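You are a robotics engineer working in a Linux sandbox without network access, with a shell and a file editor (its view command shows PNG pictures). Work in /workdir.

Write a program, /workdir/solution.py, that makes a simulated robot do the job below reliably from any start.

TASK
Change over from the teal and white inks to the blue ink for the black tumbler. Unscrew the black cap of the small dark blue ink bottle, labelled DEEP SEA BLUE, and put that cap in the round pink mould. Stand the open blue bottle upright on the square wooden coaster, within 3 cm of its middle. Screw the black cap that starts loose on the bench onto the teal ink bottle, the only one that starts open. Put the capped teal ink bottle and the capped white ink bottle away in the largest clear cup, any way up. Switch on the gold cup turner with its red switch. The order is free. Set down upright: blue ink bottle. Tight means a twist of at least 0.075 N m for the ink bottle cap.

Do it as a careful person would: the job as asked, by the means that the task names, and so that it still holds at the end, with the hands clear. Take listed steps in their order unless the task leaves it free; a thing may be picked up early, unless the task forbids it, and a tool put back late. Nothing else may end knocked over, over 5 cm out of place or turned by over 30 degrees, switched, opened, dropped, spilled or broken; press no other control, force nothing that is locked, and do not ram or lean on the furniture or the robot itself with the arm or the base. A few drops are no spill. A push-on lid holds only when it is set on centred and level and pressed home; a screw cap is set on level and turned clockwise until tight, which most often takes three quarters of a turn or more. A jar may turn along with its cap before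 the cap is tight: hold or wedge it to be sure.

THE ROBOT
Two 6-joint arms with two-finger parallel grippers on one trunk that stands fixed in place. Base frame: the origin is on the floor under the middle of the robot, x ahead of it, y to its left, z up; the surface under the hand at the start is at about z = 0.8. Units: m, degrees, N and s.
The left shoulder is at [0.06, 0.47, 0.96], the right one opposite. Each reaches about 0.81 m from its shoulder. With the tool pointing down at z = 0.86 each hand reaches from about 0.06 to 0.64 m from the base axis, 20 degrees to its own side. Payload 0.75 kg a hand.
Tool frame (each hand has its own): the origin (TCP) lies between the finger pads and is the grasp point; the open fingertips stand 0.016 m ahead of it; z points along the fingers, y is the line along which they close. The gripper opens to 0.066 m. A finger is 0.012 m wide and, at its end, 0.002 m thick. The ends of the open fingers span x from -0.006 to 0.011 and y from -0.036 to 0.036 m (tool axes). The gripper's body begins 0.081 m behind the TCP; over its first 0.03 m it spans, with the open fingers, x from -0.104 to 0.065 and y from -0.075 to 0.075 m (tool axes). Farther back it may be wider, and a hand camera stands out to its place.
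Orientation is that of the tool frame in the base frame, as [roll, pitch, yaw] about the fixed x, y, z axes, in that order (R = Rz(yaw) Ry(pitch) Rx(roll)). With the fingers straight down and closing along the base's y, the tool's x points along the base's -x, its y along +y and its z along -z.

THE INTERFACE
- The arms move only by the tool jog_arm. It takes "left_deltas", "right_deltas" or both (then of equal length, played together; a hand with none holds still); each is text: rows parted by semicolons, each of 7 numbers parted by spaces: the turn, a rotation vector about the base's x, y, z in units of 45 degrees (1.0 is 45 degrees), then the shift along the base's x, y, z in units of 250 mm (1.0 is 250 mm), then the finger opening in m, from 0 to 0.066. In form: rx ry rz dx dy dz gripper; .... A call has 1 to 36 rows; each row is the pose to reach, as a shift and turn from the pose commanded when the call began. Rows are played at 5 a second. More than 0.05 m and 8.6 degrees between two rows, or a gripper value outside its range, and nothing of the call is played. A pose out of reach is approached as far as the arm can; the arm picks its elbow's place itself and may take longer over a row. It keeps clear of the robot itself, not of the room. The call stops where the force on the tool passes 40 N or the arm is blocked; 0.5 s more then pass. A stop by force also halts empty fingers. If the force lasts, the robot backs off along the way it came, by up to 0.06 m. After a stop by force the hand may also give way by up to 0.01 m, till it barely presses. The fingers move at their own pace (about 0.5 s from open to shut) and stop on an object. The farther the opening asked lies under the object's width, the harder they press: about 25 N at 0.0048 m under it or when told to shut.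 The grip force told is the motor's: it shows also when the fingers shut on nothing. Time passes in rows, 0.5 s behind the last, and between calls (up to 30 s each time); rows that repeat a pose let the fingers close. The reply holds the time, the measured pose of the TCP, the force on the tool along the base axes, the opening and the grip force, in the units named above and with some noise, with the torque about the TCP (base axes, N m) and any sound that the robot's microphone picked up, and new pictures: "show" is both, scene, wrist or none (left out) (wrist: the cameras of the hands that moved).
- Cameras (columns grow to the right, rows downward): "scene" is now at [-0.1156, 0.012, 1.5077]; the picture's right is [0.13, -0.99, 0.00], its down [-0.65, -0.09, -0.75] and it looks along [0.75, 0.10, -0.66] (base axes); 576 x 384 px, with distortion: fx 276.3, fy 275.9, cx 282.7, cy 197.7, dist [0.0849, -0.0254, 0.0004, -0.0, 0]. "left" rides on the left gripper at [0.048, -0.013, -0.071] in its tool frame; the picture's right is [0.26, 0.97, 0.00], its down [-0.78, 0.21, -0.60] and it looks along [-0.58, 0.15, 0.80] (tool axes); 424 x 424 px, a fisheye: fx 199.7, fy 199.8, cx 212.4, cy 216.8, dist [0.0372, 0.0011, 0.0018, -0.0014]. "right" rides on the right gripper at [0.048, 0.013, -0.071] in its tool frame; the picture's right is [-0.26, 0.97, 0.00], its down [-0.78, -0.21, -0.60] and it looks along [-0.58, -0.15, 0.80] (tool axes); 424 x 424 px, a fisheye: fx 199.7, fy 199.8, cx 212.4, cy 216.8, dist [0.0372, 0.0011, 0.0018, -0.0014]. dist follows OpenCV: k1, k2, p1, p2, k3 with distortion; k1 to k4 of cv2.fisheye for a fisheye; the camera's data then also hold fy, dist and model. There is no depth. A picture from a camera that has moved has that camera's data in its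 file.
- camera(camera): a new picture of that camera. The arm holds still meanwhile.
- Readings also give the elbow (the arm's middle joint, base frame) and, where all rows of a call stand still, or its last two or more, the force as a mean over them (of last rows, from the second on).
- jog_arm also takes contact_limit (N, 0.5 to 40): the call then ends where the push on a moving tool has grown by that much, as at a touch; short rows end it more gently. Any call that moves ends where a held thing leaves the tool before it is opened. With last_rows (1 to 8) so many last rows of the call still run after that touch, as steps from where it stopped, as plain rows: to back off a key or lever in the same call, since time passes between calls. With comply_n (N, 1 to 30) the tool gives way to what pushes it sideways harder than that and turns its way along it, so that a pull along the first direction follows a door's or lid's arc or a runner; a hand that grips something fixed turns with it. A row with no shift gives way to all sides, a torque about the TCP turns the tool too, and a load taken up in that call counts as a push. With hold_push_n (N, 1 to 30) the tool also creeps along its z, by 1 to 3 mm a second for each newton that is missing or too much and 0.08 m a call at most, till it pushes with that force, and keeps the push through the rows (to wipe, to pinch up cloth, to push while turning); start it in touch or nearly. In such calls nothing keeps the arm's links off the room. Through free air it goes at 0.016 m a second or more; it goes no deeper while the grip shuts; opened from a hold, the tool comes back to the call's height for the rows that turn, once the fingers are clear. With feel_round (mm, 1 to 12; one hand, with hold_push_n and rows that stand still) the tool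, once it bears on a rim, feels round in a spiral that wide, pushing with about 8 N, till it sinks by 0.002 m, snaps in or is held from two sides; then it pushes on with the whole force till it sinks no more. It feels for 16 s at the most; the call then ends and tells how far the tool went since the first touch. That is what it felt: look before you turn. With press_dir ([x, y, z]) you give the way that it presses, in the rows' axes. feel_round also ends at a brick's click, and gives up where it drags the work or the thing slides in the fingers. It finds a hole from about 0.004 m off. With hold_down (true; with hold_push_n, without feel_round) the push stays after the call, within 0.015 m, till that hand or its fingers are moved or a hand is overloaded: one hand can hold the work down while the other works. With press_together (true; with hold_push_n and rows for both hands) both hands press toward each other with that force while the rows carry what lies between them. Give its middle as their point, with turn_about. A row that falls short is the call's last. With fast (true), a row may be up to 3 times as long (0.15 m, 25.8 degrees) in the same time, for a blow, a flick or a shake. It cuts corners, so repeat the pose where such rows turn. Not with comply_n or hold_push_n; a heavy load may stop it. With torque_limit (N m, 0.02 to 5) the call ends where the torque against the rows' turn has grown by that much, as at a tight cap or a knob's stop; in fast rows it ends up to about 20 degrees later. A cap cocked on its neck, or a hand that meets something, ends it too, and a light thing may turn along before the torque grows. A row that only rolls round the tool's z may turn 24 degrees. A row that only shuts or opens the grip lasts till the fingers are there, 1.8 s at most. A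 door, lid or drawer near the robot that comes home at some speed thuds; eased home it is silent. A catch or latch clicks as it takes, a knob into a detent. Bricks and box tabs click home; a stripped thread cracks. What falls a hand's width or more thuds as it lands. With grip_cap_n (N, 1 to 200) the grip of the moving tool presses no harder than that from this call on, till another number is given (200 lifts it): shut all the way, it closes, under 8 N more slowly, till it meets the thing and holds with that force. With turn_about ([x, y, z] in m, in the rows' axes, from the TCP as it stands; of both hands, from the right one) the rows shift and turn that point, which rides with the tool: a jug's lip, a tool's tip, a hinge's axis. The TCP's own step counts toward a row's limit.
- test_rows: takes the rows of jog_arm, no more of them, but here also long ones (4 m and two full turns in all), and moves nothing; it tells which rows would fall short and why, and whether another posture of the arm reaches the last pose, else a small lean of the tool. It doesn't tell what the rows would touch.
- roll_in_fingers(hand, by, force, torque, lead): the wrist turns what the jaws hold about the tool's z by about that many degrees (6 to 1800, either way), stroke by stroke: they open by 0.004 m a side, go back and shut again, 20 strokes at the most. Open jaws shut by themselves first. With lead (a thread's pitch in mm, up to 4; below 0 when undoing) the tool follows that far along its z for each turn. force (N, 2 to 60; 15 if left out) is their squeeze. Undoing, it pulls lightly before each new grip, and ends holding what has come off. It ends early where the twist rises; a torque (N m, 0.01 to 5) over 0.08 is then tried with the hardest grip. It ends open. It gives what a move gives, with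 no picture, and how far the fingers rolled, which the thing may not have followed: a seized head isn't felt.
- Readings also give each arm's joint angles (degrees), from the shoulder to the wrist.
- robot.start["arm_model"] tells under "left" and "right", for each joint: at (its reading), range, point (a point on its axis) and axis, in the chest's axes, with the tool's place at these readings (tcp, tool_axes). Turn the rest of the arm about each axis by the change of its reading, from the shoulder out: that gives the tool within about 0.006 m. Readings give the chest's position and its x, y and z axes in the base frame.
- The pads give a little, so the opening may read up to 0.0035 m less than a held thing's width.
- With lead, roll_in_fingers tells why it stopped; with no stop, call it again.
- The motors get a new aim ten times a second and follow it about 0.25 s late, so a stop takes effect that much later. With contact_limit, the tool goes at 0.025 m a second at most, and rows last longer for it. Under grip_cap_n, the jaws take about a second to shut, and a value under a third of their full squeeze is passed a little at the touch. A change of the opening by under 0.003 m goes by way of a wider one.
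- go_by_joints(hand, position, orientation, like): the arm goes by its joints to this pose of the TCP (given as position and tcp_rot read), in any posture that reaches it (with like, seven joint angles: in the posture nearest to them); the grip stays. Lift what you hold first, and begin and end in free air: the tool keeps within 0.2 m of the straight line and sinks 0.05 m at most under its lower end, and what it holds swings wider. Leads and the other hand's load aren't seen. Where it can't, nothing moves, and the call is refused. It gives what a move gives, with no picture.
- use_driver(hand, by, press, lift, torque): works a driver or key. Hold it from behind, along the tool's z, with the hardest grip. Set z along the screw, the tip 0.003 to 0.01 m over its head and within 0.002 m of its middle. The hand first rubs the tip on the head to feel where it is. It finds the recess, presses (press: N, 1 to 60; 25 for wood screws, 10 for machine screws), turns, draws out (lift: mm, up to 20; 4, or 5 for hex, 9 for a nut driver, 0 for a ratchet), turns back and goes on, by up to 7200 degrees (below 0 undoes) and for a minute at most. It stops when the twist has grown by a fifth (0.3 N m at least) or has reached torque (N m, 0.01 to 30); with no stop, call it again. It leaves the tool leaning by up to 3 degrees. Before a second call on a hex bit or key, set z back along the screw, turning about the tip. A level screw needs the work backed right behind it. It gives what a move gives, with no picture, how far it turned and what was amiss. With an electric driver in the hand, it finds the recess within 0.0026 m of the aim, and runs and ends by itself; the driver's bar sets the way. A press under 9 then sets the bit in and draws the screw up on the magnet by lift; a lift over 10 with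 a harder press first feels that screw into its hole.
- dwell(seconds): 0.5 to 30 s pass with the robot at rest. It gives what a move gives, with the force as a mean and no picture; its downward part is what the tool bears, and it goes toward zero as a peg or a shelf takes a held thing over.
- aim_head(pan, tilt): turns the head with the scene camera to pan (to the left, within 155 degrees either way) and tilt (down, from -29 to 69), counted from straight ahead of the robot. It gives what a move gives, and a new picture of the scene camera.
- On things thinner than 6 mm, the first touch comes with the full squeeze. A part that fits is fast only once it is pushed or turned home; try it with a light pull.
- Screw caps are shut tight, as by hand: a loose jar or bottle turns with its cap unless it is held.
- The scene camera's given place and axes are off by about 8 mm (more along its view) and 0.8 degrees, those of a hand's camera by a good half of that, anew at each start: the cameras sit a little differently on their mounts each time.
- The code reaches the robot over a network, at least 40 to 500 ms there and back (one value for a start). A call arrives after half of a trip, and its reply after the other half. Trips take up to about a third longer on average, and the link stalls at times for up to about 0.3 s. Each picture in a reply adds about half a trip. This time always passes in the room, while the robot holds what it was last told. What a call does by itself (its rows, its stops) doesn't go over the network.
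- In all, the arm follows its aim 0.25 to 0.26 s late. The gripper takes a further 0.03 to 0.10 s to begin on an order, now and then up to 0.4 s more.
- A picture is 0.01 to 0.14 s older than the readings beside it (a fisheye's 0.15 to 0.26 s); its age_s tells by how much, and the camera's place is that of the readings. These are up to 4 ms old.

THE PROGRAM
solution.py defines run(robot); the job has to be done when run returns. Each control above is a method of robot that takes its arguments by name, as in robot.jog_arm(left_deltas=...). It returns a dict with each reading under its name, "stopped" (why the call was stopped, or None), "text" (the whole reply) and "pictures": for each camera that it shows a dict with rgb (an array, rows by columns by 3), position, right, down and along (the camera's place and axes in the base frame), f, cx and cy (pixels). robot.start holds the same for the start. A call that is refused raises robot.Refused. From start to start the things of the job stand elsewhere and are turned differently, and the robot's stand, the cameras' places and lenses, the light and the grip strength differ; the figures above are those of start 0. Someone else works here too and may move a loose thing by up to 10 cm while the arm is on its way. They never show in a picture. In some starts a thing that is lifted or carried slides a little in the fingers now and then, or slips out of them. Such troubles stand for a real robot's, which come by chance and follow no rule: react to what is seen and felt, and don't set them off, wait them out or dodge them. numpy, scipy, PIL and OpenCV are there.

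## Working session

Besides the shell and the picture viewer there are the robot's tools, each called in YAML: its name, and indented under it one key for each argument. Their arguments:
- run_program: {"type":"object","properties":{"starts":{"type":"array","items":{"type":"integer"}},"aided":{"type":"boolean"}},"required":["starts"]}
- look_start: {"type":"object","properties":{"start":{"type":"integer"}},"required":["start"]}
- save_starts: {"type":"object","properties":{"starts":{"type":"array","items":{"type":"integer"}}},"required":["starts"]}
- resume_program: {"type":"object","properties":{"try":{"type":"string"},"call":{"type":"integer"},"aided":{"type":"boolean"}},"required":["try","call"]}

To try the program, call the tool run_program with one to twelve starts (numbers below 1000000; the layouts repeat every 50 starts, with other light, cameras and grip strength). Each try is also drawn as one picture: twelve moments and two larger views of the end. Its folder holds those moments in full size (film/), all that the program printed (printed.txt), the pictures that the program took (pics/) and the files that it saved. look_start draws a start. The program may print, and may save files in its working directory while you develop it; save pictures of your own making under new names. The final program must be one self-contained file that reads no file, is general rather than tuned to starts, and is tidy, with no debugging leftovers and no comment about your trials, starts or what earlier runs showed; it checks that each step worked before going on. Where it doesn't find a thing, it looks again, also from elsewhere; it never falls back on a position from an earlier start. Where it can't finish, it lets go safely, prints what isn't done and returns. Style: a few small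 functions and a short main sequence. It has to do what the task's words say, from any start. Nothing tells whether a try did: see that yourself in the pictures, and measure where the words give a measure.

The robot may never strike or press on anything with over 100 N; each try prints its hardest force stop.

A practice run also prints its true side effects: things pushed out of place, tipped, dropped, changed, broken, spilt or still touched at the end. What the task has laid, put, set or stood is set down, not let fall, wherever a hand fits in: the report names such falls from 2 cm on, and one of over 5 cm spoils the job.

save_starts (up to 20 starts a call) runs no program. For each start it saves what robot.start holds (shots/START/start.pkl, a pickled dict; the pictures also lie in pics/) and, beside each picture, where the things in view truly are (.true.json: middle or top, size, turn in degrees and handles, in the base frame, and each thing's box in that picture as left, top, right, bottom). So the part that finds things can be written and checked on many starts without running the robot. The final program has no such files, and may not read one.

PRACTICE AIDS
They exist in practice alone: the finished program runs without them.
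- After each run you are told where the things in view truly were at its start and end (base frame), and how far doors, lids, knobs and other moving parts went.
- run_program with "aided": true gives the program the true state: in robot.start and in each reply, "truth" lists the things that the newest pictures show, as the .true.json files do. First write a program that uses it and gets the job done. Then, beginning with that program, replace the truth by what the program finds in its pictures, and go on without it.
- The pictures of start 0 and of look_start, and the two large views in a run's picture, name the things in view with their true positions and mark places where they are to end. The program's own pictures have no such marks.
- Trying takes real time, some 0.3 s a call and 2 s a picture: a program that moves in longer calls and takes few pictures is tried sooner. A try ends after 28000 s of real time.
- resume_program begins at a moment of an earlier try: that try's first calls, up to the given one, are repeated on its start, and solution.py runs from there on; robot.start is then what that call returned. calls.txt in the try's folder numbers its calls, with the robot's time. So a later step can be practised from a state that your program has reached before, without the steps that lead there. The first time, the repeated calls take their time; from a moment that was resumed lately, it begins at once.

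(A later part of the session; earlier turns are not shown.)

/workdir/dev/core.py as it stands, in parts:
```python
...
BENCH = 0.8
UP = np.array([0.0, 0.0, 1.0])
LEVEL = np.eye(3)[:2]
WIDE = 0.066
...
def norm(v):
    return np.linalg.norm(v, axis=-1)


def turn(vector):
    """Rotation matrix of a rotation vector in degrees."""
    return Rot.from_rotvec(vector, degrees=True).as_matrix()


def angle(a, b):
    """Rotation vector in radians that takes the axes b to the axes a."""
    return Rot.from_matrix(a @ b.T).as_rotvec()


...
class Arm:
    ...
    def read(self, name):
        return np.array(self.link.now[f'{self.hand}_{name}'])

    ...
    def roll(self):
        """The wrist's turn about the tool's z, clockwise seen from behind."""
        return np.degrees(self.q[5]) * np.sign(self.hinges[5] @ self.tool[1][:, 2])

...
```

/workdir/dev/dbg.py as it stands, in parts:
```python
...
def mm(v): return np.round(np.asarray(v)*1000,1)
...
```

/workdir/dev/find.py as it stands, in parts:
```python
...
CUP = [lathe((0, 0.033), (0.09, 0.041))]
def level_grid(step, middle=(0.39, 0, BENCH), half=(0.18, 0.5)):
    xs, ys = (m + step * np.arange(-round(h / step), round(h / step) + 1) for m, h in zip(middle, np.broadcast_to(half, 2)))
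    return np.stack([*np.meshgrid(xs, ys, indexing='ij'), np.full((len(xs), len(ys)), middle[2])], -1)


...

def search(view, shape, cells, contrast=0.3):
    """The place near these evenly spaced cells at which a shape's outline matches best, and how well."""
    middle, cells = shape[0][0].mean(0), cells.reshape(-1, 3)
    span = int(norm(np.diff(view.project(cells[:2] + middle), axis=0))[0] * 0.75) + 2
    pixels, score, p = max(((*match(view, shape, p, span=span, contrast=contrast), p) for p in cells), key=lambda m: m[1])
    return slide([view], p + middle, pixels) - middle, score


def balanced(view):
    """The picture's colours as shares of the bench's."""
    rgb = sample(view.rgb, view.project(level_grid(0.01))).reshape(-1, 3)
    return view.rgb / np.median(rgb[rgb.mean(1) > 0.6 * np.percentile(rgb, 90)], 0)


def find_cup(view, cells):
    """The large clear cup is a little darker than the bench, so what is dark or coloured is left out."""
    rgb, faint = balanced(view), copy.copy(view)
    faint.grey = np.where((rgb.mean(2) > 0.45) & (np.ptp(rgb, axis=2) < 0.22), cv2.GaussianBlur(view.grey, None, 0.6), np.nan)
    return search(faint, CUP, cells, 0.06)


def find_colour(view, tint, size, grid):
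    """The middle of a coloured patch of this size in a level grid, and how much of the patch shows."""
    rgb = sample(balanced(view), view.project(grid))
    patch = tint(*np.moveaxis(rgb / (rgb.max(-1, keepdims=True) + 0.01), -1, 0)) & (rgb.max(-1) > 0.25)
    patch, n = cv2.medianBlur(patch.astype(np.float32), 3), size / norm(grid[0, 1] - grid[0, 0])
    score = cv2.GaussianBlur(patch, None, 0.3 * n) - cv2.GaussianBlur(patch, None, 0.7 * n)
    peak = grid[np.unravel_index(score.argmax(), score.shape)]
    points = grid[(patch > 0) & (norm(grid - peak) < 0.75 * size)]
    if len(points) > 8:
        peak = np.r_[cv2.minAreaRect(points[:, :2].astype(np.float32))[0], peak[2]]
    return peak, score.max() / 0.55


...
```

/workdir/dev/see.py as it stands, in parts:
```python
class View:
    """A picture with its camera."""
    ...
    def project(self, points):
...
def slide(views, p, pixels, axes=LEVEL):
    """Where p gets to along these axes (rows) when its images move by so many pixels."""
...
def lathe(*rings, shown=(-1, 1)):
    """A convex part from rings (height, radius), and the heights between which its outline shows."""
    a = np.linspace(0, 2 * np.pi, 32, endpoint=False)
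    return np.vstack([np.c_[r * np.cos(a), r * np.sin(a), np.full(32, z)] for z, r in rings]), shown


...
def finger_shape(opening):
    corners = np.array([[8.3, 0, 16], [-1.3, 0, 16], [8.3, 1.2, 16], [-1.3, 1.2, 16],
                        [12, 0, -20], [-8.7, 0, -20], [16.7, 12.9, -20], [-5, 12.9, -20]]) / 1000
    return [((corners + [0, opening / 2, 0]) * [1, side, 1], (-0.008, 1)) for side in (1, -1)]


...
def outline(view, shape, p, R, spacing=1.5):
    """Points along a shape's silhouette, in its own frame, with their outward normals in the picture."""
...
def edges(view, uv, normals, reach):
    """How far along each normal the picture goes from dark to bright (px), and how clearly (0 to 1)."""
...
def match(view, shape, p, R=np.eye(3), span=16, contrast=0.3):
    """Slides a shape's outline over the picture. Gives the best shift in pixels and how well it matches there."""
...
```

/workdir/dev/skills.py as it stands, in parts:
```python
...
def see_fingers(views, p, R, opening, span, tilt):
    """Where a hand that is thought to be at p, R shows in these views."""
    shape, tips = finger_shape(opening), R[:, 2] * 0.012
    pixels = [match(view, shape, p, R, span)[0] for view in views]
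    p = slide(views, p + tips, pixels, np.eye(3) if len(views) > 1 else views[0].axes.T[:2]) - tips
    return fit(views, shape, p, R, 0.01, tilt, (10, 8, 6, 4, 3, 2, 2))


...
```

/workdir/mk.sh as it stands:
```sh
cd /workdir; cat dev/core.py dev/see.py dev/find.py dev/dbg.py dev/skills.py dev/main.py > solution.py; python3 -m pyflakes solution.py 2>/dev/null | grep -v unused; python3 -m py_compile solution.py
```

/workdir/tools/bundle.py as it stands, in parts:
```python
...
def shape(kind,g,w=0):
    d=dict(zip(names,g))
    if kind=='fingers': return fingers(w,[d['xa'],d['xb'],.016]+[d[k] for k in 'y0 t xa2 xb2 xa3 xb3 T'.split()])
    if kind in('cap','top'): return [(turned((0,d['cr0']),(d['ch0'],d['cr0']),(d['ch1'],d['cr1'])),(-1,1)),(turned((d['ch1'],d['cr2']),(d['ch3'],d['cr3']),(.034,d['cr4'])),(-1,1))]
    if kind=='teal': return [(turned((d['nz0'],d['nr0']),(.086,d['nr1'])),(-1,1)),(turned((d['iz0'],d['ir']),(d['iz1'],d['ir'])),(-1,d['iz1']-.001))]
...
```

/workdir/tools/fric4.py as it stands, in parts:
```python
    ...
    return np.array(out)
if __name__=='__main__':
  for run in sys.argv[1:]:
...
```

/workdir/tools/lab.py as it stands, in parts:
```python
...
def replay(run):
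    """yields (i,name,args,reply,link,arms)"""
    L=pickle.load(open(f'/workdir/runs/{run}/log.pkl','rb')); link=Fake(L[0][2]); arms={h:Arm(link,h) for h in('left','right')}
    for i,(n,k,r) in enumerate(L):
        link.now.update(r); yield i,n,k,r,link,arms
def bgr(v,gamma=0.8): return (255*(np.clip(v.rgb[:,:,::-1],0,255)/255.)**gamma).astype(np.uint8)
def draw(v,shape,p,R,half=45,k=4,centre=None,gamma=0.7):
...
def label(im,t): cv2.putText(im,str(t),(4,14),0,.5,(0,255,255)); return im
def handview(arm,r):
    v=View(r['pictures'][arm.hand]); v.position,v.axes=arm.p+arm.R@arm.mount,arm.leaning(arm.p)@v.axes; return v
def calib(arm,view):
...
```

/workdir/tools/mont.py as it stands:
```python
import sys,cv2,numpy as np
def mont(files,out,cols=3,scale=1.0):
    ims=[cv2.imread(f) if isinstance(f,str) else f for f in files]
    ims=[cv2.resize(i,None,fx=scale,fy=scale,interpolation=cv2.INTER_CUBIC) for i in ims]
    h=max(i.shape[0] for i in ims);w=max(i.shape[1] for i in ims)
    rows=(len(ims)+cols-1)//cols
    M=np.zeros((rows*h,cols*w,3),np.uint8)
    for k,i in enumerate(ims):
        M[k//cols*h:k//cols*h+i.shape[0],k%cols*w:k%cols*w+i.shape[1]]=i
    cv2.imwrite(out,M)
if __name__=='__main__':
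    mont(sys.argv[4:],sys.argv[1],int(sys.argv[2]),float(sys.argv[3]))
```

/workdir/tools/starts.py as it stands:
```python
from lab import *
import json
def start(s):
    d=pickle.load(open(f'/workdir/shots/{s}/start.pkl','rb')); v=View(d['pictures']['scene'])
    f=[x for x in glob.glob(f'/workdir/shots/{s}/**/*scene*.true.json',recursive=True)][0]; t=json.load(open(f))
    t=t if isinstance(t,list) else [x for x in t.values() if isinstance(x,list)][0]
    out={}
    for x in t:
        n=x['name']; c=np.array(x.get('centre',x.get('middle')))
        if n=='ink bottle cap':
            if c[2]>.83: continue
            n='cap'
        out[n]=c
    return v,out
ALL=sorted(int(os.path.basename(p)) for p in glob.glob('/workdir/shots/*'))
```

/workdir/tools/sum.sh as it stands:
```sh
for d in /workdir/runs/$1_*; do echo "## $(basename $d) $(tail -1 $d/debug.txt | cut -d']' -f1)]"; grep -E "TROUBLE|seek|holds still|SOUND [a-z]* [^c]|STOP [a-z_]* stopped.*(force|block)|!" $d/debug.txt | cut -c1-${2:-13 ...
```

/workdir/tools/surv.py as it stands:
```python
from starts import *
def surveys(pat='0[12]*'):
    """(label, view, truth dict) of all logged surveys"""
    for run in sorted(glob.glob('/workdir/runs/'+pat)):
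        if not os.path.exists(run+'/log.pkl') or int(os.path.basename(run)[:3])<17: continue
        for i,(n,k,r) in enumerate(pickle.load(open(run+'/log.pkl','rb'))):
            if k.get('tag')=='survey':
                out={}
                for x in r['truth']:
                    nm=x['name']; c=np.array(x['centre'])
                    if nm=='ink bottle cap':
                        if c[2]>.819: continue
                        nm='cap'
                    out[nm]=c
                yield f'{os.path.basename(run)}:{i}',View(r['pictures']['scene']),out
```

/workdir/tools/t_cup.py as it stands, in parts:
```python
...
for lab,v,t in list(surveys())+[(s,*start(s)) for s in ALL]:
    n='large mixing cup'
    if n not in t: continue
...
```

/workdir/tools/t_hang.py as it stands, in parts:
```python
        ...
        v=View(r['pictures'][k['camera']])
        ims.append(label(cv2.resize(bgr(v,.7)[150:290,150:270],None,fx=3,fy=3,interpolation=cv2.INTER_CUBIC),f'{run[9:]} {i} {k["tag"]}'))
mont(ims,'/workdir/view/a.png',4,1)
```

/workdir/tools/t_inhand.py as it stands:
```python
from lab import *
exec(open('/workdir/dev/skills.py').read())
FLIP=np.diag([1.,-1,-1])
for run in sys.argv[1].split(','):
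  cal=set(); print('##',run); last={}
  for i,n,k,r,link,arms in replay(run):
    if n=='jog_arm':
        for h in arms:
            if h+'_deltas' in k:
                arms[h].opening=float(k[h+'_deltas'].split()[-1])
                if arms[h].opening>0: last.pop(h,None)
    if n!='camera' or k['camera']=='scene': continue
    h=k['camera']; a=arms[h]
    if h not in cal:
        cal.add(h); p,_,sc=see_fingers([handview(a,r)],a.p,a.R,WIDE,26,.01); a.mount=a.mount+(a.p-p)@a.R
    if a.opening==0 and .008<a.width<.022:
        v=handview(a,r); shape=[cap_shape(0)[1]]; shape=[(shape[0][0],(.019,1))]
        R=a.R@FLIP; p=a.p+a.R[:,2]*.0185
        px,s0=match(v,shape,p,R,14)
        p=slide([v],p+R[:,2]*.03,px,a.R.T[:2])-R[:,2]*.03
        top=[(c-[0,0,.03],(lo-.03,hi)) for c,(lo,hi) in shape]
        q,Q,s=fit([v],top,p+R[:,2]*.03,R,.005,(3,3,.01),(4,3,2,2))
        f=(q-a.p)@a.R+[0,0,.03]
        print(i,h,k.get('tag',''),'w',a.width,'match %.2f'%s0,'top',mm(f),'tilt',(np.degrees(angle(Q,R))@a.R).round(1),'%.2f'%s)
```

```bash
cd /workdir; echo "#2"; sed -n '/take blue/,$p' runs/023_start2/debug.txt | cut -c1-190 | grep -E "loosened|on coaster|unscrewed|lifted"; echo "#6"; sed -n '/switch_on/,$p' runs/023_start6/debug.txt | cut -c1-330; echo "#9"; tail -5 runs/023_start9/debug.txt | cut -c1-120;  grep -h "holder seen" runs/02[23]_*/debug.txt | awk '{print $NF}' | tr '\n' ' '; echo; grep -H "holder seen" runs/023_start1[03]/debug.txt | cut -c1-140; cd tools; python3 - <<'EOF'
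from lab import *
ims=[]
for run,sel in (('023_start9',lambda i,k:k.get('tag')=='above'),('023_start10',lambda i,k:k.get('tag')=='hold'),('023_start13',lambda i,k:k.get('tag')=='hold' and i>200)):
  for i,n,k,r,link,arms in replay(run):
    if sel(i,k):
        ims.append(label(bgr(View(r['pictures'][k['camera']])),f'{run[9:]} {i} {k["tag"]}'))
mont(ims,'/workdir/view/a.png',4,1)
EOF
```

```text
#2
[89 134s] loosened | tcp [ 0.416 -0.12   1.051] roll -100 w 0.0209 Fz -1.7 Mz -0.03 | blue  [0.417, -0.128, 1.019] tilt 0 yaw -90 cap [1, 1, 32] tilt 1 rel 221
[101 161s] on coaster | tcp [ 0.416 -0.27   0.888] roll 169 w 0.0208 Fz 9.7 Mz -0.07 | blue  [0.415, -0.274, 0.855] tilt 5 yaw -13 cap [1, 2, 32] tilt 5 rel 221 in coaster [0.414, -0.278, 0.
[104 168s] unscrewed | tcp [ 0.413 -0.271  0.889] roll -160 w 0.0208 Fz -0.2 Mz -0.03 | blue  [0.412, -0.274, 0.855] tilt 2 yaw -179 cap [1, 1, 33] tilt 2 rel 358 in coaster [0.414, -0.278, 
[109 173s] lifted | tcp [ 0.409 -0.271  0.925] roll -161 w 0.0208 Fz -5.3 Mz 0.06 | blue  [0.407, -0.274, 0.891] tilt 3 yaw -178 cap [2, 1, 33] tilt 3 rel 357 in coaster [0.414, -0.278, 0.80
#6
[223 340s] ===== switch_on
[225 343s] switch [0.708 0.213 0.945] 0.88
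[231 358s] switch [0.6988 0.2062 0.945 ] 0.94 45.0
[235 363s] switch [0.6985 0.2065 0.945 ] 0.93 39.0
[237 365s] switch [0.6987 0.2064 0.945 ] 0.92 38.0
[241 373s]   press [-2.8  0.2  2.1]
[244 378s] STOP jog_arm stopped in row 4 (left hand): the force on the tool passed its limit at 40 N (the readings are from after the stop); the commanded pose is now the measured one
[244 378s] TROUBLE the left arm was stopped on its way
[248 380s] STOP jog_arm stopped in row 4 (left hand): the force on the tool passed its limit at 40 N (the readings are from after the stop); the commanded pose is now the measured one
#9
[25 38s] taken | tcp [0.303 0.197 0.874] roll 86 w 0.0204 Fz 0.7 Mz 0.09 | white [0.301, 0.199, 0.843] tilt 1 yaw -90 ca
[30 46s] above [0.3284 0.1599 0.8   ] 0.46
[33 51s] above [0.2671 0.1044 0.8   ] 0.4
[33 51s] TROUBLE a place to set something down was not seen
[37 51s] holds still | tcp [0.302 0.138 0.99 ] roll 86 w 0.0204 Fz -7.2 Mz 0.05 | white [0.299, 0.138, 0.96] tilt 1 yaw 
0.6 0.52 0.6 0.48 0.65 0.46 0.58 0.52 0.52 0.44 0.62 0.4 0.54 0.64 0.59 0.42 0.53 0.43 0.61 0.46 0.6 0.37 0.63 0.47 0.6 0.42 0.62 0.46 0.64 0.46 0.6 0.53 0.62 0.45 0.59 0.48 0.54 0.51 
runs/023_start10/debug.txt:[77 100s] holder seen [-2.1  3.1 -1.5] [-6.9  0.4  1.1] 0.62
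runs/023_start10/debug.txt:[81 104s] holder seen [-4.   3.8 -0.2] [-3.1  1.1 -0.8] 0.4
runs/023_start13/debug.txt:[77 137s] holder seen [ 9.1 -2.5  3.1] [ 6.   0.4 -2.5] 0.61
runs/023_start13/debug.txt:[81 142s] holder seen [ 6.3 -3.2  4.5] [1.8 1.2 0.6] 0.46
runs/023_start13/debug.txt:[220 420s] holder seen [-4.9 -9.8 -3.6] [7.2 0.  1.8] 0.6
runs/023_start13/debug.txt:[224 426s] holder seen [ -7.  -10.2  -1.8] [-1.6  1.   2.8] 0.37
```

View /workdir/view/a.png

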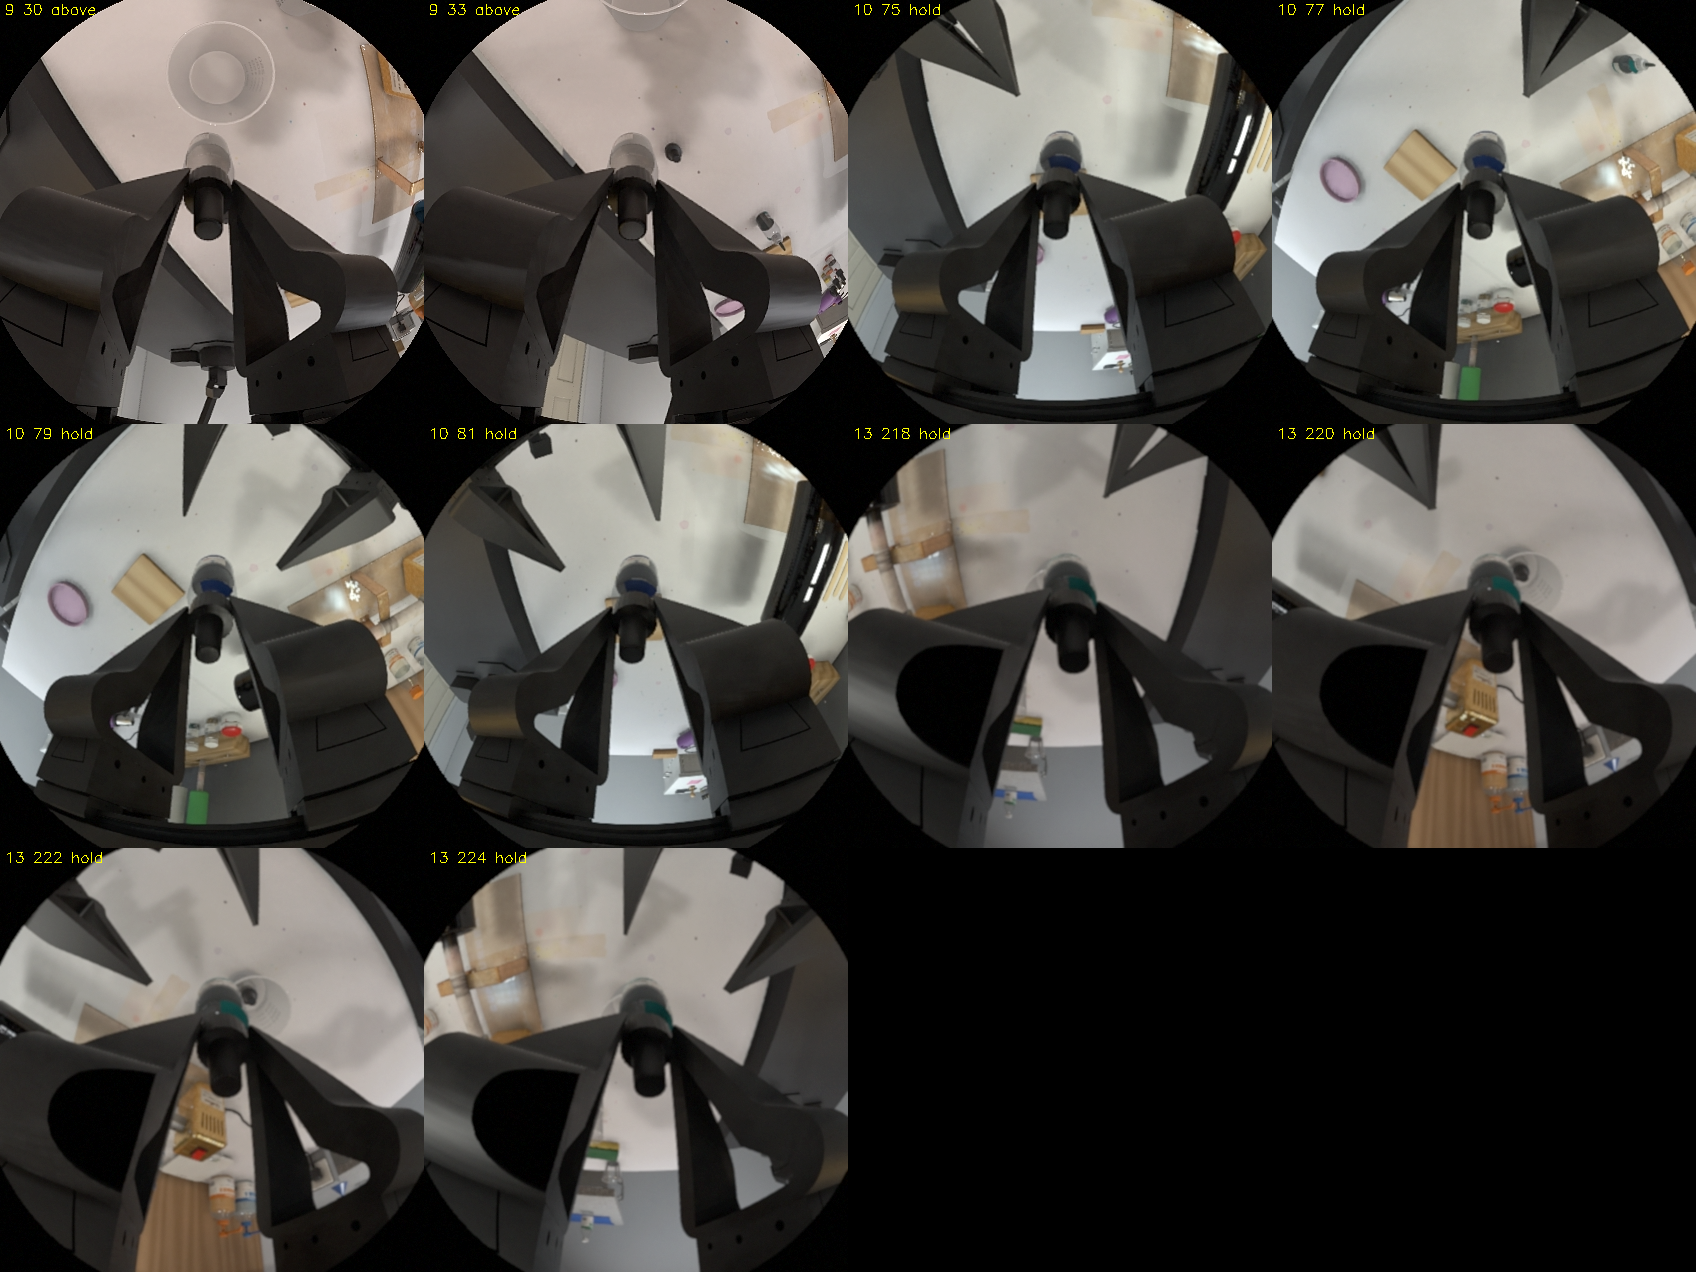

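```bash
cd /workdir && python3 - <<'EOF'
s=open('dev/find.py').read()
a=s.index("def search("); b=s.index("def balanced(")
s=s[:a]+'''def search(view, shape, cells, step, contrast=0.3):
    """The place among these cells, so far apart, at which a shape's outline matches best, and how well."""
    middle = shape[0][0].mean(0)

    def near(p, reach):
        span = int(norm(view.project(p + middle + reach * LEVEL) - view.project(p + middle)).max()) + 2
        pixels, score = match(view, shape, p, span=span, contrast=contrast)
        return slide([view], p + middle, pixels) - middle, score
    rough = sorted((near(p, 0.6 * step) for p in cells.reshape(-1, 3)), key=lambda found: -found[1])
    return max((near(p, 0.003) for p, _ in rough[:3]), key=lambda found: found[1])


'''+s[b:]
a=s.index("def find_cup("); b=s.index("def find_colour(")
s=s[:a]+'''def find_cup(view, cells, step):
    """The large clear cup is a little darker than the bench. Its bright rim and all that is dark or coloured are left out."""
    rgb, faint = balanced(view), copy.copy(view)
    grey = cv2.morphologyEx(cv2.GaussianBlur(view.grey, None, 0.6), cv2.MORPH_OPEN, np.ones((5, 5)))
    faint.grey = np.where((rgb.mean(2) > 0.45) & (np.ptp(rgb, axis=2) < 0.22), grey, np.nan)
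    return search(faint, CUP, cells, step, 0.06)


'''+s[b:]
open('dev/find.py','w').write(s)
EOF
cd tools; cat > t_cup2.py <<'EOF'
from surv import *
import time
out=[]
for run in sorted(glob.glob('/workdir/runs/02[23]_*')):
  run=os.path.basename(run); row=[]
  for i,n,k,r,link,arms in replay(run):
    t=[t for t in r.get('truth',[]) if t['name']=='large mixing cup']
    if not t: continue
    c=np.array(t[0]['centre'])*[1,1,0]+UP*BENCH
    if k.get('tag')=='above' and k['camera']=='left':
        v=handview(arms['left'],r); t0=time.time(); p,s=find_cup(v,level_grid(.03,k['p'],.12),.03); dt=time.time()-t0
        row.append(f'A{norm(p-c)*1000:.0f}/{s:.2f}')
    if k.get('tag')=='survey':
        v=View(r['pictures']['scene']); G=level_grid(.04); p,s=find_cup(v,G[arms['left'].span(G)<.61],.04)
        row.append(f'S{norm(p-c)*1000:.0f}/{s:.2f}')
  print(run,*row)
print(dt)
EOF
python3 t_cup2.py
cat > t_fing.py <<'EOF'
from lab import *
exec(open('/workdir/dev/skills.py').read())
def sights(run):
  cal=set(); views=[]
  for i,n,k,r,link,arms in replay(run):
    if n=='camera' and k['camera']!='scene' and k['camera'] not in cal:
        h=k['camera']; cal.add(h); a=arms[h]; p,_,sc=see_fingers([handview(a,r)],a.p,a.R,WIDE,26,.01); a.mount=a.mount+(a.p-p)@a.R
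    if k.get('tag')=='hold':
        h=k['camera']; views.append(handview(arms[h],r)); o=arms['left' if h=='right' else 'right']
        if len(views)==2: yield i,views,o.p,o.R,k['opening'],o.width; views=[]
if __name__=='__main__':
  ims=[]
  for run in ('023_start10','023_start8'):
    off=np.zeros(3); tw=np.eye(3)
    for i,views,p0,R0,op,w in list(sights(run))[:2]:
        p,R,s=see_fingers(views,p0+off,tw@R0,op,75 if op==0 else 8,(6,1,6)); off=p-p0; tw=R@R0.T
        for v in views: ims.append(label(draw(v,finger_shape(op),p,R,(80,45),3),f'{run} {i} {s:.2f} w{w}'))
  mont(ims,'/workdir/view/a.png',2,1)
EOF
python3 t_fing.py
```

```text
022_start0 S10/0.74 A10/0.77 S9/0.75
022_start1 S12/0.93 A9/0.59 S13/0.89 S13/0.91 A14/0.60 S28/0.84 S28/0.84
022_start2 S2/0.97 A2/0.71 S4/0.94 S3/0.95 S3/0.95 S4/0.94
022_start3 S10/0.73 A2/0.70 S19/0.78 S17/0.80 S12/0.75 S19/0.77
022_start4 S11/0.86 A8/0.79 S10/0.84 S10/0.86 A3/0.90 S13/0.82 S13/0.82
022_start6 S7/0.78 A6/0.85 S6/0.78 S4/0.78 S8/0.78 S8/0.78
022_start7 S29/0.59 A361/0.45 A361/0.43
022_start8 S25/0.84 A2/0.71 S26/0.79 S28/0.77 S26/0.79 S27/0.82
023_start10 S10/0.79 A5/0.77 S9/0.80
023_start11 S29/0.71 A10/0.68 S29/0.75 S29/0.74 A5/0.85 S31/0.79 S31/0.78
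023_start12 S24/0.81 A8/0.84 S32/0.80
023_start13 S5/0.77 A4/0.55 S6/0.77 S4/0.77
023_start2 S2/0.98 A2/0.74 S4/0.95
023_start3 S11/0.71 A3/0.68 S17/0.79 S17/0.79 A5/0.91 S14/0.88 S14/0.88
023_start6 S7/0.78 A7/0.81 S5/0.77 S5/0.77 A2/0.89 S9/0.80
023_start7 S29/0.58 A2/0.81 A3/0.64 S29/0.64
023_start8 S25/0.83 A2/0.66 S26/0.80 S26/0.81 A16/0.67 S26/0.83 S26/0.84
023_start9 S21/0.69 A10/0.60 A170/0.34
0.4469025135040283
```

View /workdir/view/a.png

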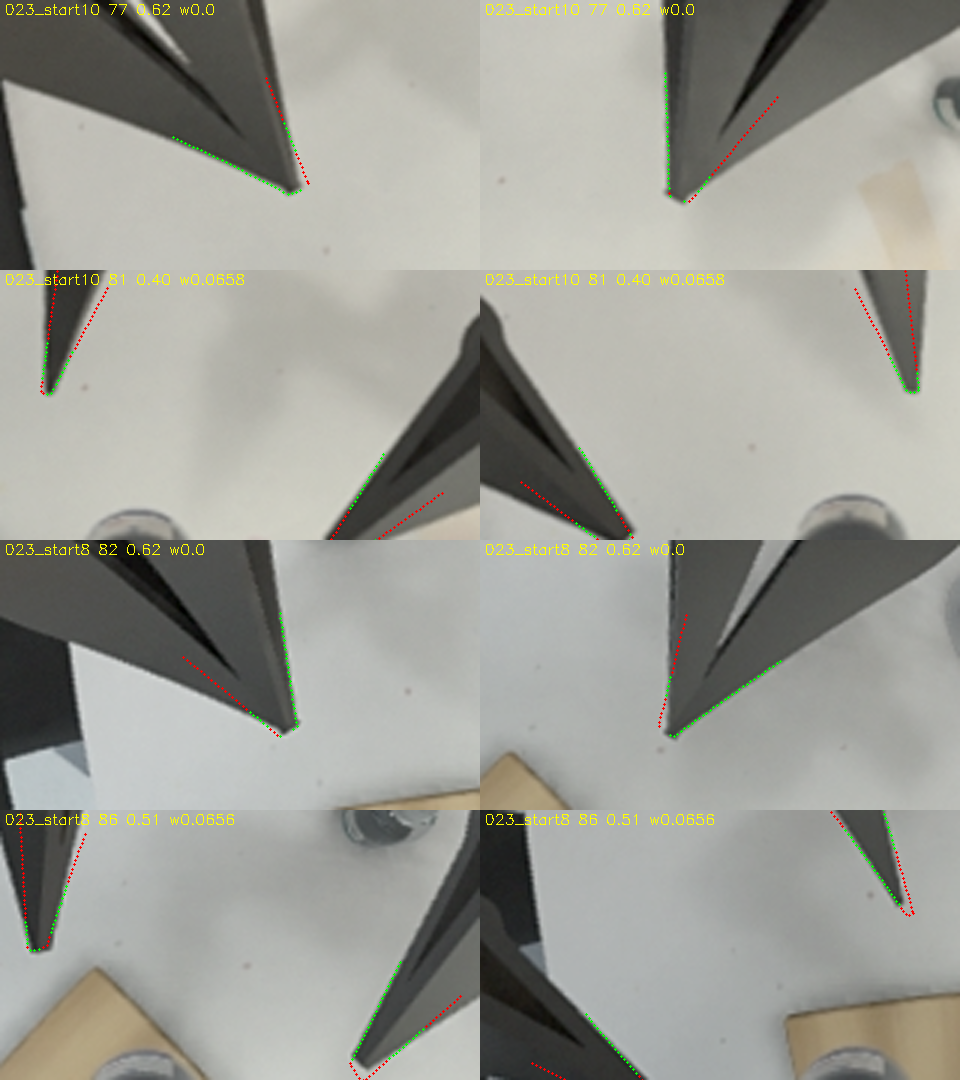

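```bash
cd /workdir/tools && cat > t_cup3.py <<'EOF'
from surv import *
import lab
D=[]
for run in sorted(glob.glob('/workdir/runs/02[23]_*')):
  run=os.path.basename(run); ns=0
  for i,n,k,r,link,arms in replay(run):
    t=[t for t in r.get('truth',[]) if t['name']=='large mixing cup']
    if not t: continue
    c=np.array(t[0]['centre'])*[1,1,0]+UP*BENCH
    if k.get('tag')=='above' and k['camera']=='left' and norm(k['p']-c)<.06: D.append(('A',handview(arms['left'],r),c))
    if k.get('tag')=='cup': D.append(('C',handview(arms['left'],r),c))
    if k.get('tag')=='survey' and ns<1: ns+=1; D.append(('S',View(r['pictures']['scene']),c))
for ko,dr in ((1,0),(3,0),(5,0),(5,.001),(5,.002),(7,.0015)):
    res={'A':[],'C':[],'S':[]}
    for kind,view,c in D:
        rgb, faint = balanced(view), copy.copy(view)
        grey = cv2.morphologyEx(cv2.GaussianBlur(view.grey, None, 0.6), cv2.MORPH_OPEN, np.ones((ko,ko)))
        faint.grey = np.where((rgb.mean(2) > 0.45) & (np.ptp(rgb, axis=2) < 0.22), grey, np.nan)
        res[kind].append(search(faint,[lathe((0,.033),(.09,.041+dr))],level_grid(.02,c,.02),.02,.06)[1])
    print(ko,dr,*[f'{k} {np.percentile(v,[0,10,50]).round(2)}' for k,v in res.items()])
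EOF
python3 t_cup3.py
cat > b_fing.py <<'EOF'
from t_fing import *
from scipy.optimize import least_squares
from scipy.sparse import lil_matrix
def shape_of(a,op):
    c=np.array([[a[0],0,16],[a[1],0,16],[a[0],a[2],16],[a[1],a[3],16],[a[4],a[10],-20],[a[5],a[10],-20],[a[6],a[7],-20],[a[8],a[9],-20]])/1000
    return [(c+[0,op/2,0])*[1,s,1] for s in(1,-1)]
def contour(v,p,R,op):
    pts=[]
    for sh,_ in finger_shape(op):
        tip=v.project(p+R@sh[:4].mean(0)); far=v.project(p+R@(sh[:4].mean(0)-[0,0,.022])); rad=norm(far-tip)
        g=cv2.resize(v.grey,None,fx=4,fy=4,interpolation=cv2.INTER_CUBIC)
        yy,xx=np.mgrid[:424,:424]; m=np.hypot(xx-tip[0],yy-tip[1])<rad
        lo,hi=np.percentile(v.grey[m],[6,60])
        if np.percentile(v.grey[m],45)<.8*hi: return None
        cs=cv2.findContours((g<lo*.35+hi*.65).astype(np.uint8),cv2.RETR_EXTERNAL,cv2.CHAIN_APPROX_NONE)[0]
        c=(np.vstack([c[:,0] for c in cs if len(c)>200])+.5)/4-.5
        pts.append(c[(norm(c-tip)<rad)&(c[:,1]>3)][::8])
    return np.vstack(pts)
def dist(hull,pts):
    e=np.roll(hull,-1,0)-hull; n=e[:,::-1]*[1,-1]/norm(e)[:,None]
    return ((pts[:,None]-hull)*n).sum(2).max(1)
D=[]
for run in sorted(glob.glob('/workdir/runs/02[23]_*')):
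    run=os.path.basename(run); off=np.zeros(3); tw=np.eye(3)
    for i,views,p0,R0,op,w in sights(run):
        if op==0: off=np.zeros(3); tw=np.eye(3)
        p,R,s=see_fingers(views,p0+off,tw@R0,op,75 if op==0 else 8,(6,1,6)); off=p-p0; tw=R@R0.T
        C=[contour(v,p,R,op) for v in views]
        if all(c is not None and len(c)>10 for c in C): D.append((views,C,p,R0,op,False))
    for i,n,k,r,link,arms in replay(run):
        if n=='camera' and i<7:
            a=arms[k['camera']]; v=handview(a,r); p,_,sc=see_fingers([v],a.p,a.R,WIDE,26,.01)
            P,nn=outline(v,finger_shape(WIDE),p,a.R,4); uv=v.project(p+P@a.R.T); d,w=edges(v,uv,nn,2)
            if run[:3]=='023': D.append(([v],[(uv+nn*d[:,None])[w>.8]],a.p,a.R,WIDE,True))
print(len(D),sum(d[5] for d in D))
a0=np.array([8.3,-1.3,1.2,1.2,12,-8.7,16.7,12.9,-5,12.9,0])
def part(a,x,d):
    views,C,p,R,op,own=d; p=p+R@x[:3]/1000; R=R@turn(x[3:]); out=[]
    for v,c in zip(views,C):
        hs=[v.project(p+s@R.T) for s in shape_of(a,op)]; hs=[h[cv2.convexHull(h.astype(np.float32),returnPoints=False)[:,0]] for h in hs]
        out.append(np.min([dist(h,c) for h in hs],0))
    return np.r_[np.concatenate(out),x[:3]/(3 if own else 30),x[3:]/(.1 if own else 8)]
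def f(z): return np.concatenate([part(z[:11],z[11+6*i:17+6*i],d) for i,d in enumerate(D)]+[(z[:11]-a0)/10])
z=np.r_[a0,np.zeros(6*len(D))]; L=[len(part(a0,np.zeros(6),d)) for d in D]
S=lil_matrix((sum(L)+11,len(z))); S[:,:11]=1; o=0
for i,l in enumerate(L): S[o:o+l,11+6*i:17+6*i]=1; o+=l
r=least_squares(f,z,jac_sparsity=S,loss='soft_l1',f_scale=.5,diff_step=None,max_nfev=60)
print(r.x[:11].round(1),np.median(np.abs(r.fun)),np.percentile(np.abs(r.fun),90))
X=r.x[11:].reshape(-1,6); own=np.array([d[5] for d in D]); print(X[own].mean(0),X[~own].mean(0),X[~own].std(0))
EOF
time python3 b_fing.py
```

```text
1 0 A [0.6  0.69 0.88] C [0.56 0.62 0.79] S [0.68 0.72 0.84]
3 0 A [0.58 0.7  0.86] C [0.49 0.59 0.78] S [0.61 0.69 0.81]
5 0 A [0.55 0.6  0.75] C [0.51 0.58 0.76] S [0.59 0.67 0.77]
5 0.001 A [0.46 0.54 0.84] C [0.49 0.6  0.86] S [0.6  0.67 0.78]
5 0.002 A [0.36 0.42 0.76] C [0.42 0.54 0.79] S [0.59 0.66 0.78]
7 0.0015 A [0.46 0.48 0.8 ] C [0.53 0.58 0.8 ] S [0.59 0.66 0.75]
58 20
[ 11.7   2.7  -1.   -0.8   9.  -12.   19.9  14.1 -18.9  14.7   3.5] 0.4309470176552441 6.781129360637824
[-0.1355 -0.2625 -2.6914 -0.0101 -0.0046  0.0317] [ 0.0644 -0.4465  6.4428 -0.0348 -8.7586  0.8813] [ 6.3779  3.6343  7.6957  5.7416 15.8206  9.4192]
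real	0m27.059s
user	0m27.104s
sys	0m0.857s
```

```bash
cd /workdir && python3 - <<'EOF'
s=open('dev/find.py').read()
s=s.replace('''a little darker than the bench. Its bright rim and all that is dark or coloured are left out."""''','''a little darker than the bench, so what is dark or coloured is left out."""''')
s=s.replace('''    grey = cv2.morphologyEx(cv2.GaussianBlur(view.grey, None, 0.6), cv2.MORPH_OPEN, np.ones((5, 5)))
''','').replace("< 0.22), grey, np.nan)","< 0.22), cv2.GaussianBlur(view.grey, None, 0.6), np.nan)")
open('dev/find.py','w').write(s)
s=open('tools/b_fing.py').read()
s=s.replace("return np.r_[np.concatenate(out),x[:3]/(3 if own else 30),x[3:]/(.1 if own else 8)]","e=np.concatenate(out); e=np.sign(e)*SC*np.sqrt(np.log1p((e/SC)**2))\n    return np.r_[e,x[:3]/(2 if own else 10),x[3:]/(.1 if own else 1.5)]")
s=s.replace("r=least_squares(f,z,jac_sparsity=S,loss='soft_l1',f_scale=.5,diff_step=None,max_nfev=60)","for SC in (3,1.5,.8):\n    r=least_squares(f,z,jac_sparsity=S,max_nfev=30); z=r.x; print(z[:11].round(1))")
s=s.replace("(z[:11]-a0)/10]","(z[:11]-a0)/np.array([1,1,.1,.1,3,3,3,3,3,3,1])]")
s=s.replace("D=[]\nfor run","D=[]; SC=3\nfor run")
s+='''
ims=[]
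for (views,C,p,R,op,own),x in list(zip(D,X))[::5][:10]:
    p=p+R@x[:3]/1000; R=R@turn(x[3:])
    ims.append(draw(views[0],[(s,(-.008,1)) for s in shape_of(z[:11],op)],p,R,(90,55),2))
mont(ims,'/workdir/view/a.png',4,1)
'''
open('tools/b_fing.py','w').write(s)
EOF
cd tools; python3 b_fing.py
```

```text
58 20
[ 10.4   1.6   0.2  -0.4   6.4  -9.9  18.9  14.5 -19.   12.5   2.5]
[ 10.    0.8   0.6   0.3  13.  -10.9  18.   16.1 -13.4  15.3   2.9]
[ 10.1   0.7   0.6   0.6  15.4 -11.4  18.1  15.9 -11.9  16.4   3.2]
[ 10.1   0.7   0.6   0.6  15.4 -11.4  18.1  15.9 -11.9  16.4   3.2] 0.25010022157368406 1.9470425050187998
[ 0.5514 -0.2712 -0.3767 -0.0105 -0.0001  0.0166] [ 0.8049 -0.5056  2.1632  0.2656  0.1119  0.5516] [3.2242 1.4442 4.9165 2.3961 1.2211 2.9196]
```

View /workdir/view/a.png

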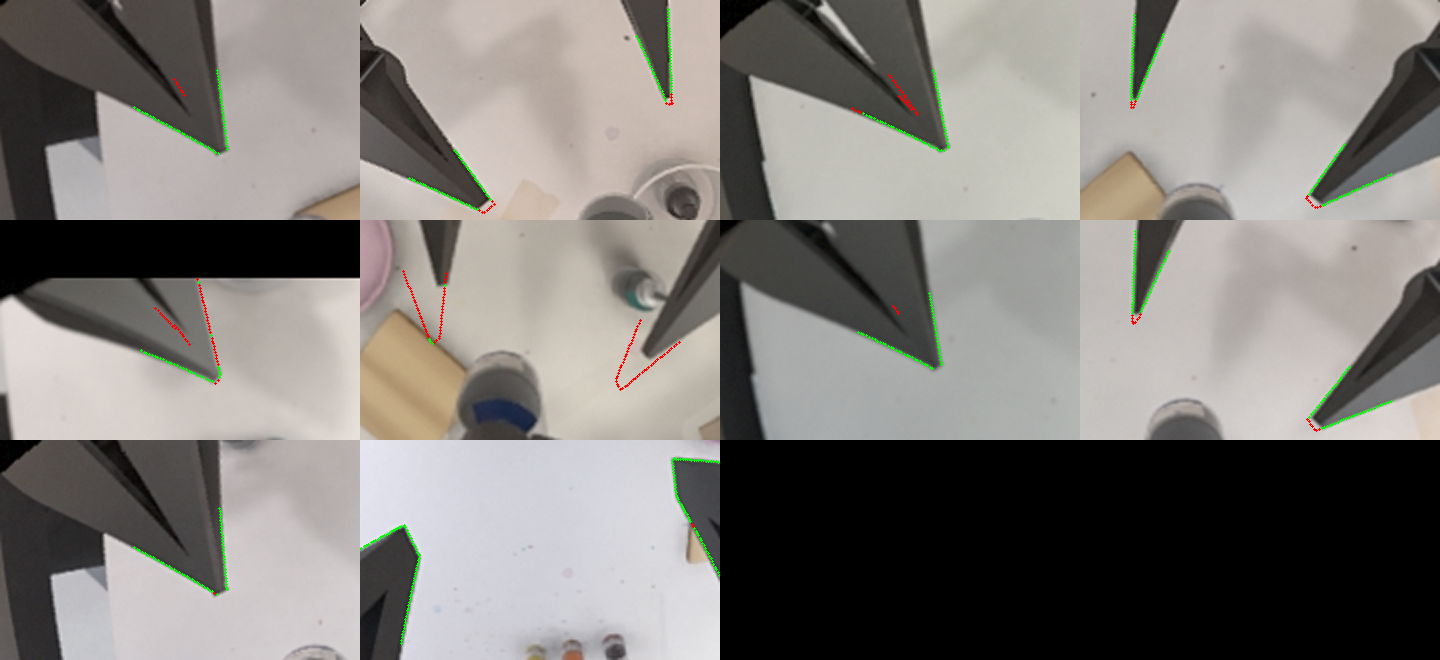

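```bash
cd /workdir && python3 - <<'EOF'
s=open('tools/b_fing.py').read()
s=s.replace("c=np.array([[a[0],0,16],[a[1],0,16],[a[0],a[2],16],[a[1],a[3],16],","c=np.array([[a[0],a[3],16],[a[1],a[3],16],[a[0],a[2],16],[a[1],a[2],16],")
s=s.replace("a0=np.array([8.3,-1.3,1.2,1.2,12,-8.7,16.7,12.9,-5,12.9,0])","a0=np.array([9,0,1.5,0,15,-11,18,16,-11,16,3])")
s=s.replace("np.array([1,1,.1,.1,3,3,3,3,3,3,1])","np.array([.5,.5,.1,.1,1,1,1,1,1,1,.5])")
s=s.replace("pts.append(c[(norm(c-tip)<rad)&(c[:,1]>3)][::8])","c=c[(norm(c-tip)<rad)&(c[:,1]>3)]\n        if len(c)<20: return None\n        d=(tip-far)/rad; e=c@d; pts.append(np.vstack([c[::8],c[e>e.max()-1.5][::2]]))")
s=s.replace("if all(c is not None and len(c)>10 for c in C)","if s>.42 and all(c is not None and len(c)>10 for c in C)")
open('tools/b_fing.py','w').write(s)
EOF
cd tools; python3 b_fing.py
```

```text
56 20
[ 10.3   0.9   0.6  -0.2  12.6 -10.6  18.4  15.7 -15.7  13.9   3.1]
[  9.7   0.2   0.6  -0.2  18.  -12.1  17.8  15.4 -10.8  16.5   3.4]
[  9.7   0.2   0.7  -0.2  18.4 -12.2  17.8  15.3 -10.7  16.7   3.4]
[  9.7   0.2   0.7  -0.2  18.4 -12.2  17.8  15.3 -10.7  16.7   3.4] 0.32756110830000973 1.8934543272769386
[ 1.1625 -0.2688 -1.0453 -0.0107  0.0006  0.0171] [-0.2486 -0.2394  1.8584 -0.0205  0.2887  0.2221] [3.7041 1.4949 5.1986 3.2008 2.0691 3.6637]
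```

View /workdir/view/a.png

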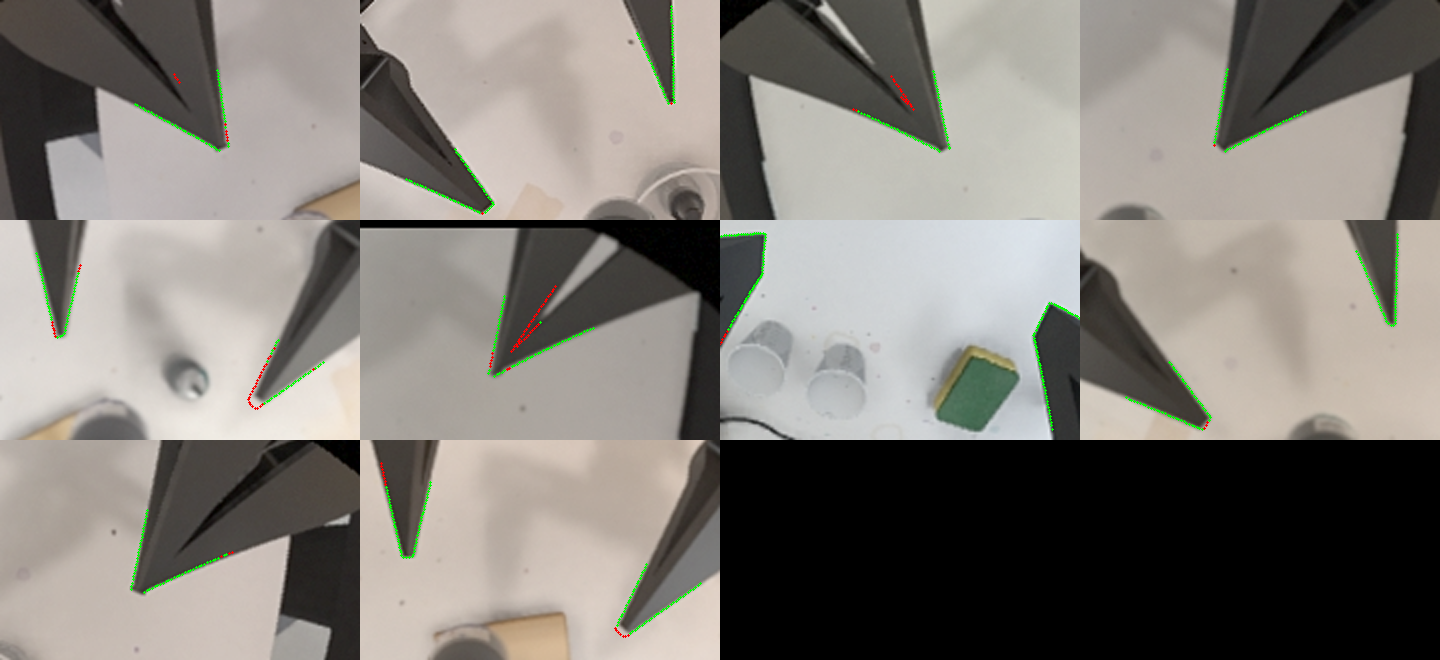

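```bash
cd /workdir/tools && cat > t_f2.py <<'EOF'
import t_fing
from t_fing import *
old=t_fing.finger_shape
def new(opening):
    corners = np.array([[9.6, -0.2, 16], [0.2, -0.2, 16], [9.6, 0.7, 16], [0.2, 0.7, 16],
                        [18, 3.3, -20], [-12, 3.3, -20], [18, 15.3, -20], [-11, 16.6, -20]]) / 1000
    return [((corners + [0, opening / 2, 0]) * [1, side, 1], (-0.008, 1)) for side in (1, -1)]
D=[];S=[]
for run in sorted(glob.glob('/workdir/runs/02[23]_*')):
    run=os.path.basename(run)
    for i,n,k,r,link,arms in replay(run):
        if n=='camera' and i<7:
            a=arms[k['camera']]; v=handview(a,r); o=[]
            for f in (old,new):
                t_fing.finger_shape=f; p,_,sc=see_fingers([v],a.p,a.R,WIDE,26,.01); o+=[*mm((a.p-p)@a.R),sc]
            D.append([k['camera']=='left',*o])
    t_fing.finger_shape=new; row=[]
    for i,views,p0,R0,op,w in sights(run):
        if op==0: off=np.zeros(3); tw=np.eye(3)
        p,R,s=see_fingers(views,p0+off,tw@R0,op,75 if op==0 else 8,(6,1,6)); off=p-p0; tw=R@R0.T
        row.append(f'{mm(off@R0).round().astype(int)}{np.degrees(angle(R,R0)@R0).round().astype(int)} {s:.2f}')
    if row: print(run[4:],*row)
D=np.array(D,float)
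for h in (0,1):
    d=D[D[:,0]==h]; print(h,d[:,1:5].mean(0),d[:,5:].mean(0),(d[:,5:]-d[:,1:5]).std(0),d[:,[4,8]].min(0))
EOF
python3 t_f2.py
```

```text
start0 [-3  0  2][ 2  0 -5] 0.97 [-5  1  3][ 2  2 -4] 0.82
start1 [ 18 -17  11][-3  1  1] 0.90 [ 14 -16  10][-2  3  0] 0.73 [-13  -4 -12][1 0 5] 0.81 [-13  -2  -9][0 0 4] 0.58
start4 [  6 -12  -4][ 1  0 -2] 0.82 [  2 -11  -4][2 2 3] 0.62 [ 1 -4  0][-1  0  2] 0.91 [ 0 -4  2][-1  1  0] 0.56
start10 [-2  3 -4][-1  0 -5] 0.85 [-3  3 -1][-1  1 -3] 0.54
start11 [ -7 -20  -7][ 4  0 -5] 0.78 [ -3 -23  -6][6 2 7] 0.67 [6 8 4][-1  0  3] 0.90 [2 9 5][-2  4  2] 0.72
start12 [ -1  36 -12][-6  0 -4] 0.93 [ 5 37 -9][-5  2 -7] 0.72
start13 [14 -4  4][-1  0  1] 0.87 [10 -5  5][0 2 0] 0.70 [ -5 -12  -8][1 0 4] 0.75 [ -7 -11  -7][2 2 5] 0.60
start2 [16  4 -1][0 0 2] 0.97 [10  3 -1][0 0 0] 0.71
start3 [ 6 11  2][ 2 -1  2] 0.95 [-1  8  1][3 0 5] 0.62 [  5 -28  -2][1 1 2] 0.75 [ -2 -25  -3][ 0  1 -3] 0.60
start6 [ 8 -4  4][6 0 0] 0.85 [ 1 -6  4][ 6  0 -2] 0.68 [-4 -8 -7][ 2  0 -3] 1.00 [-7 -6 -6][ 2  0 -4] 0.82
start7 [-1 -8 -1][-3  0 -2] 0.88 [-4 -6  0][-2  3 -2] 0.71
start8 [16  5  4][-1  0  4] 0.89 [12  3  6][0 1 3] 0.71 [  0 -31 -10][0 0 0] 0.73 [  7 -30  -7][0 2 4] 0.66
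0 [-1.2833  0.0778 -1.2944  0.9169] [ 0.2278  0.2778 -1.4333  0.9533] [0.0809 0.1491 0.462  0.0514] [0.6803 0.7987]
1 [-2.0611  1.1667  3.2     0.9412] [-0.5389  0.9778  3.1389  0.9507] [0.0975 0.0809 0.189  0.0444] [0.8615 0.8408]
```

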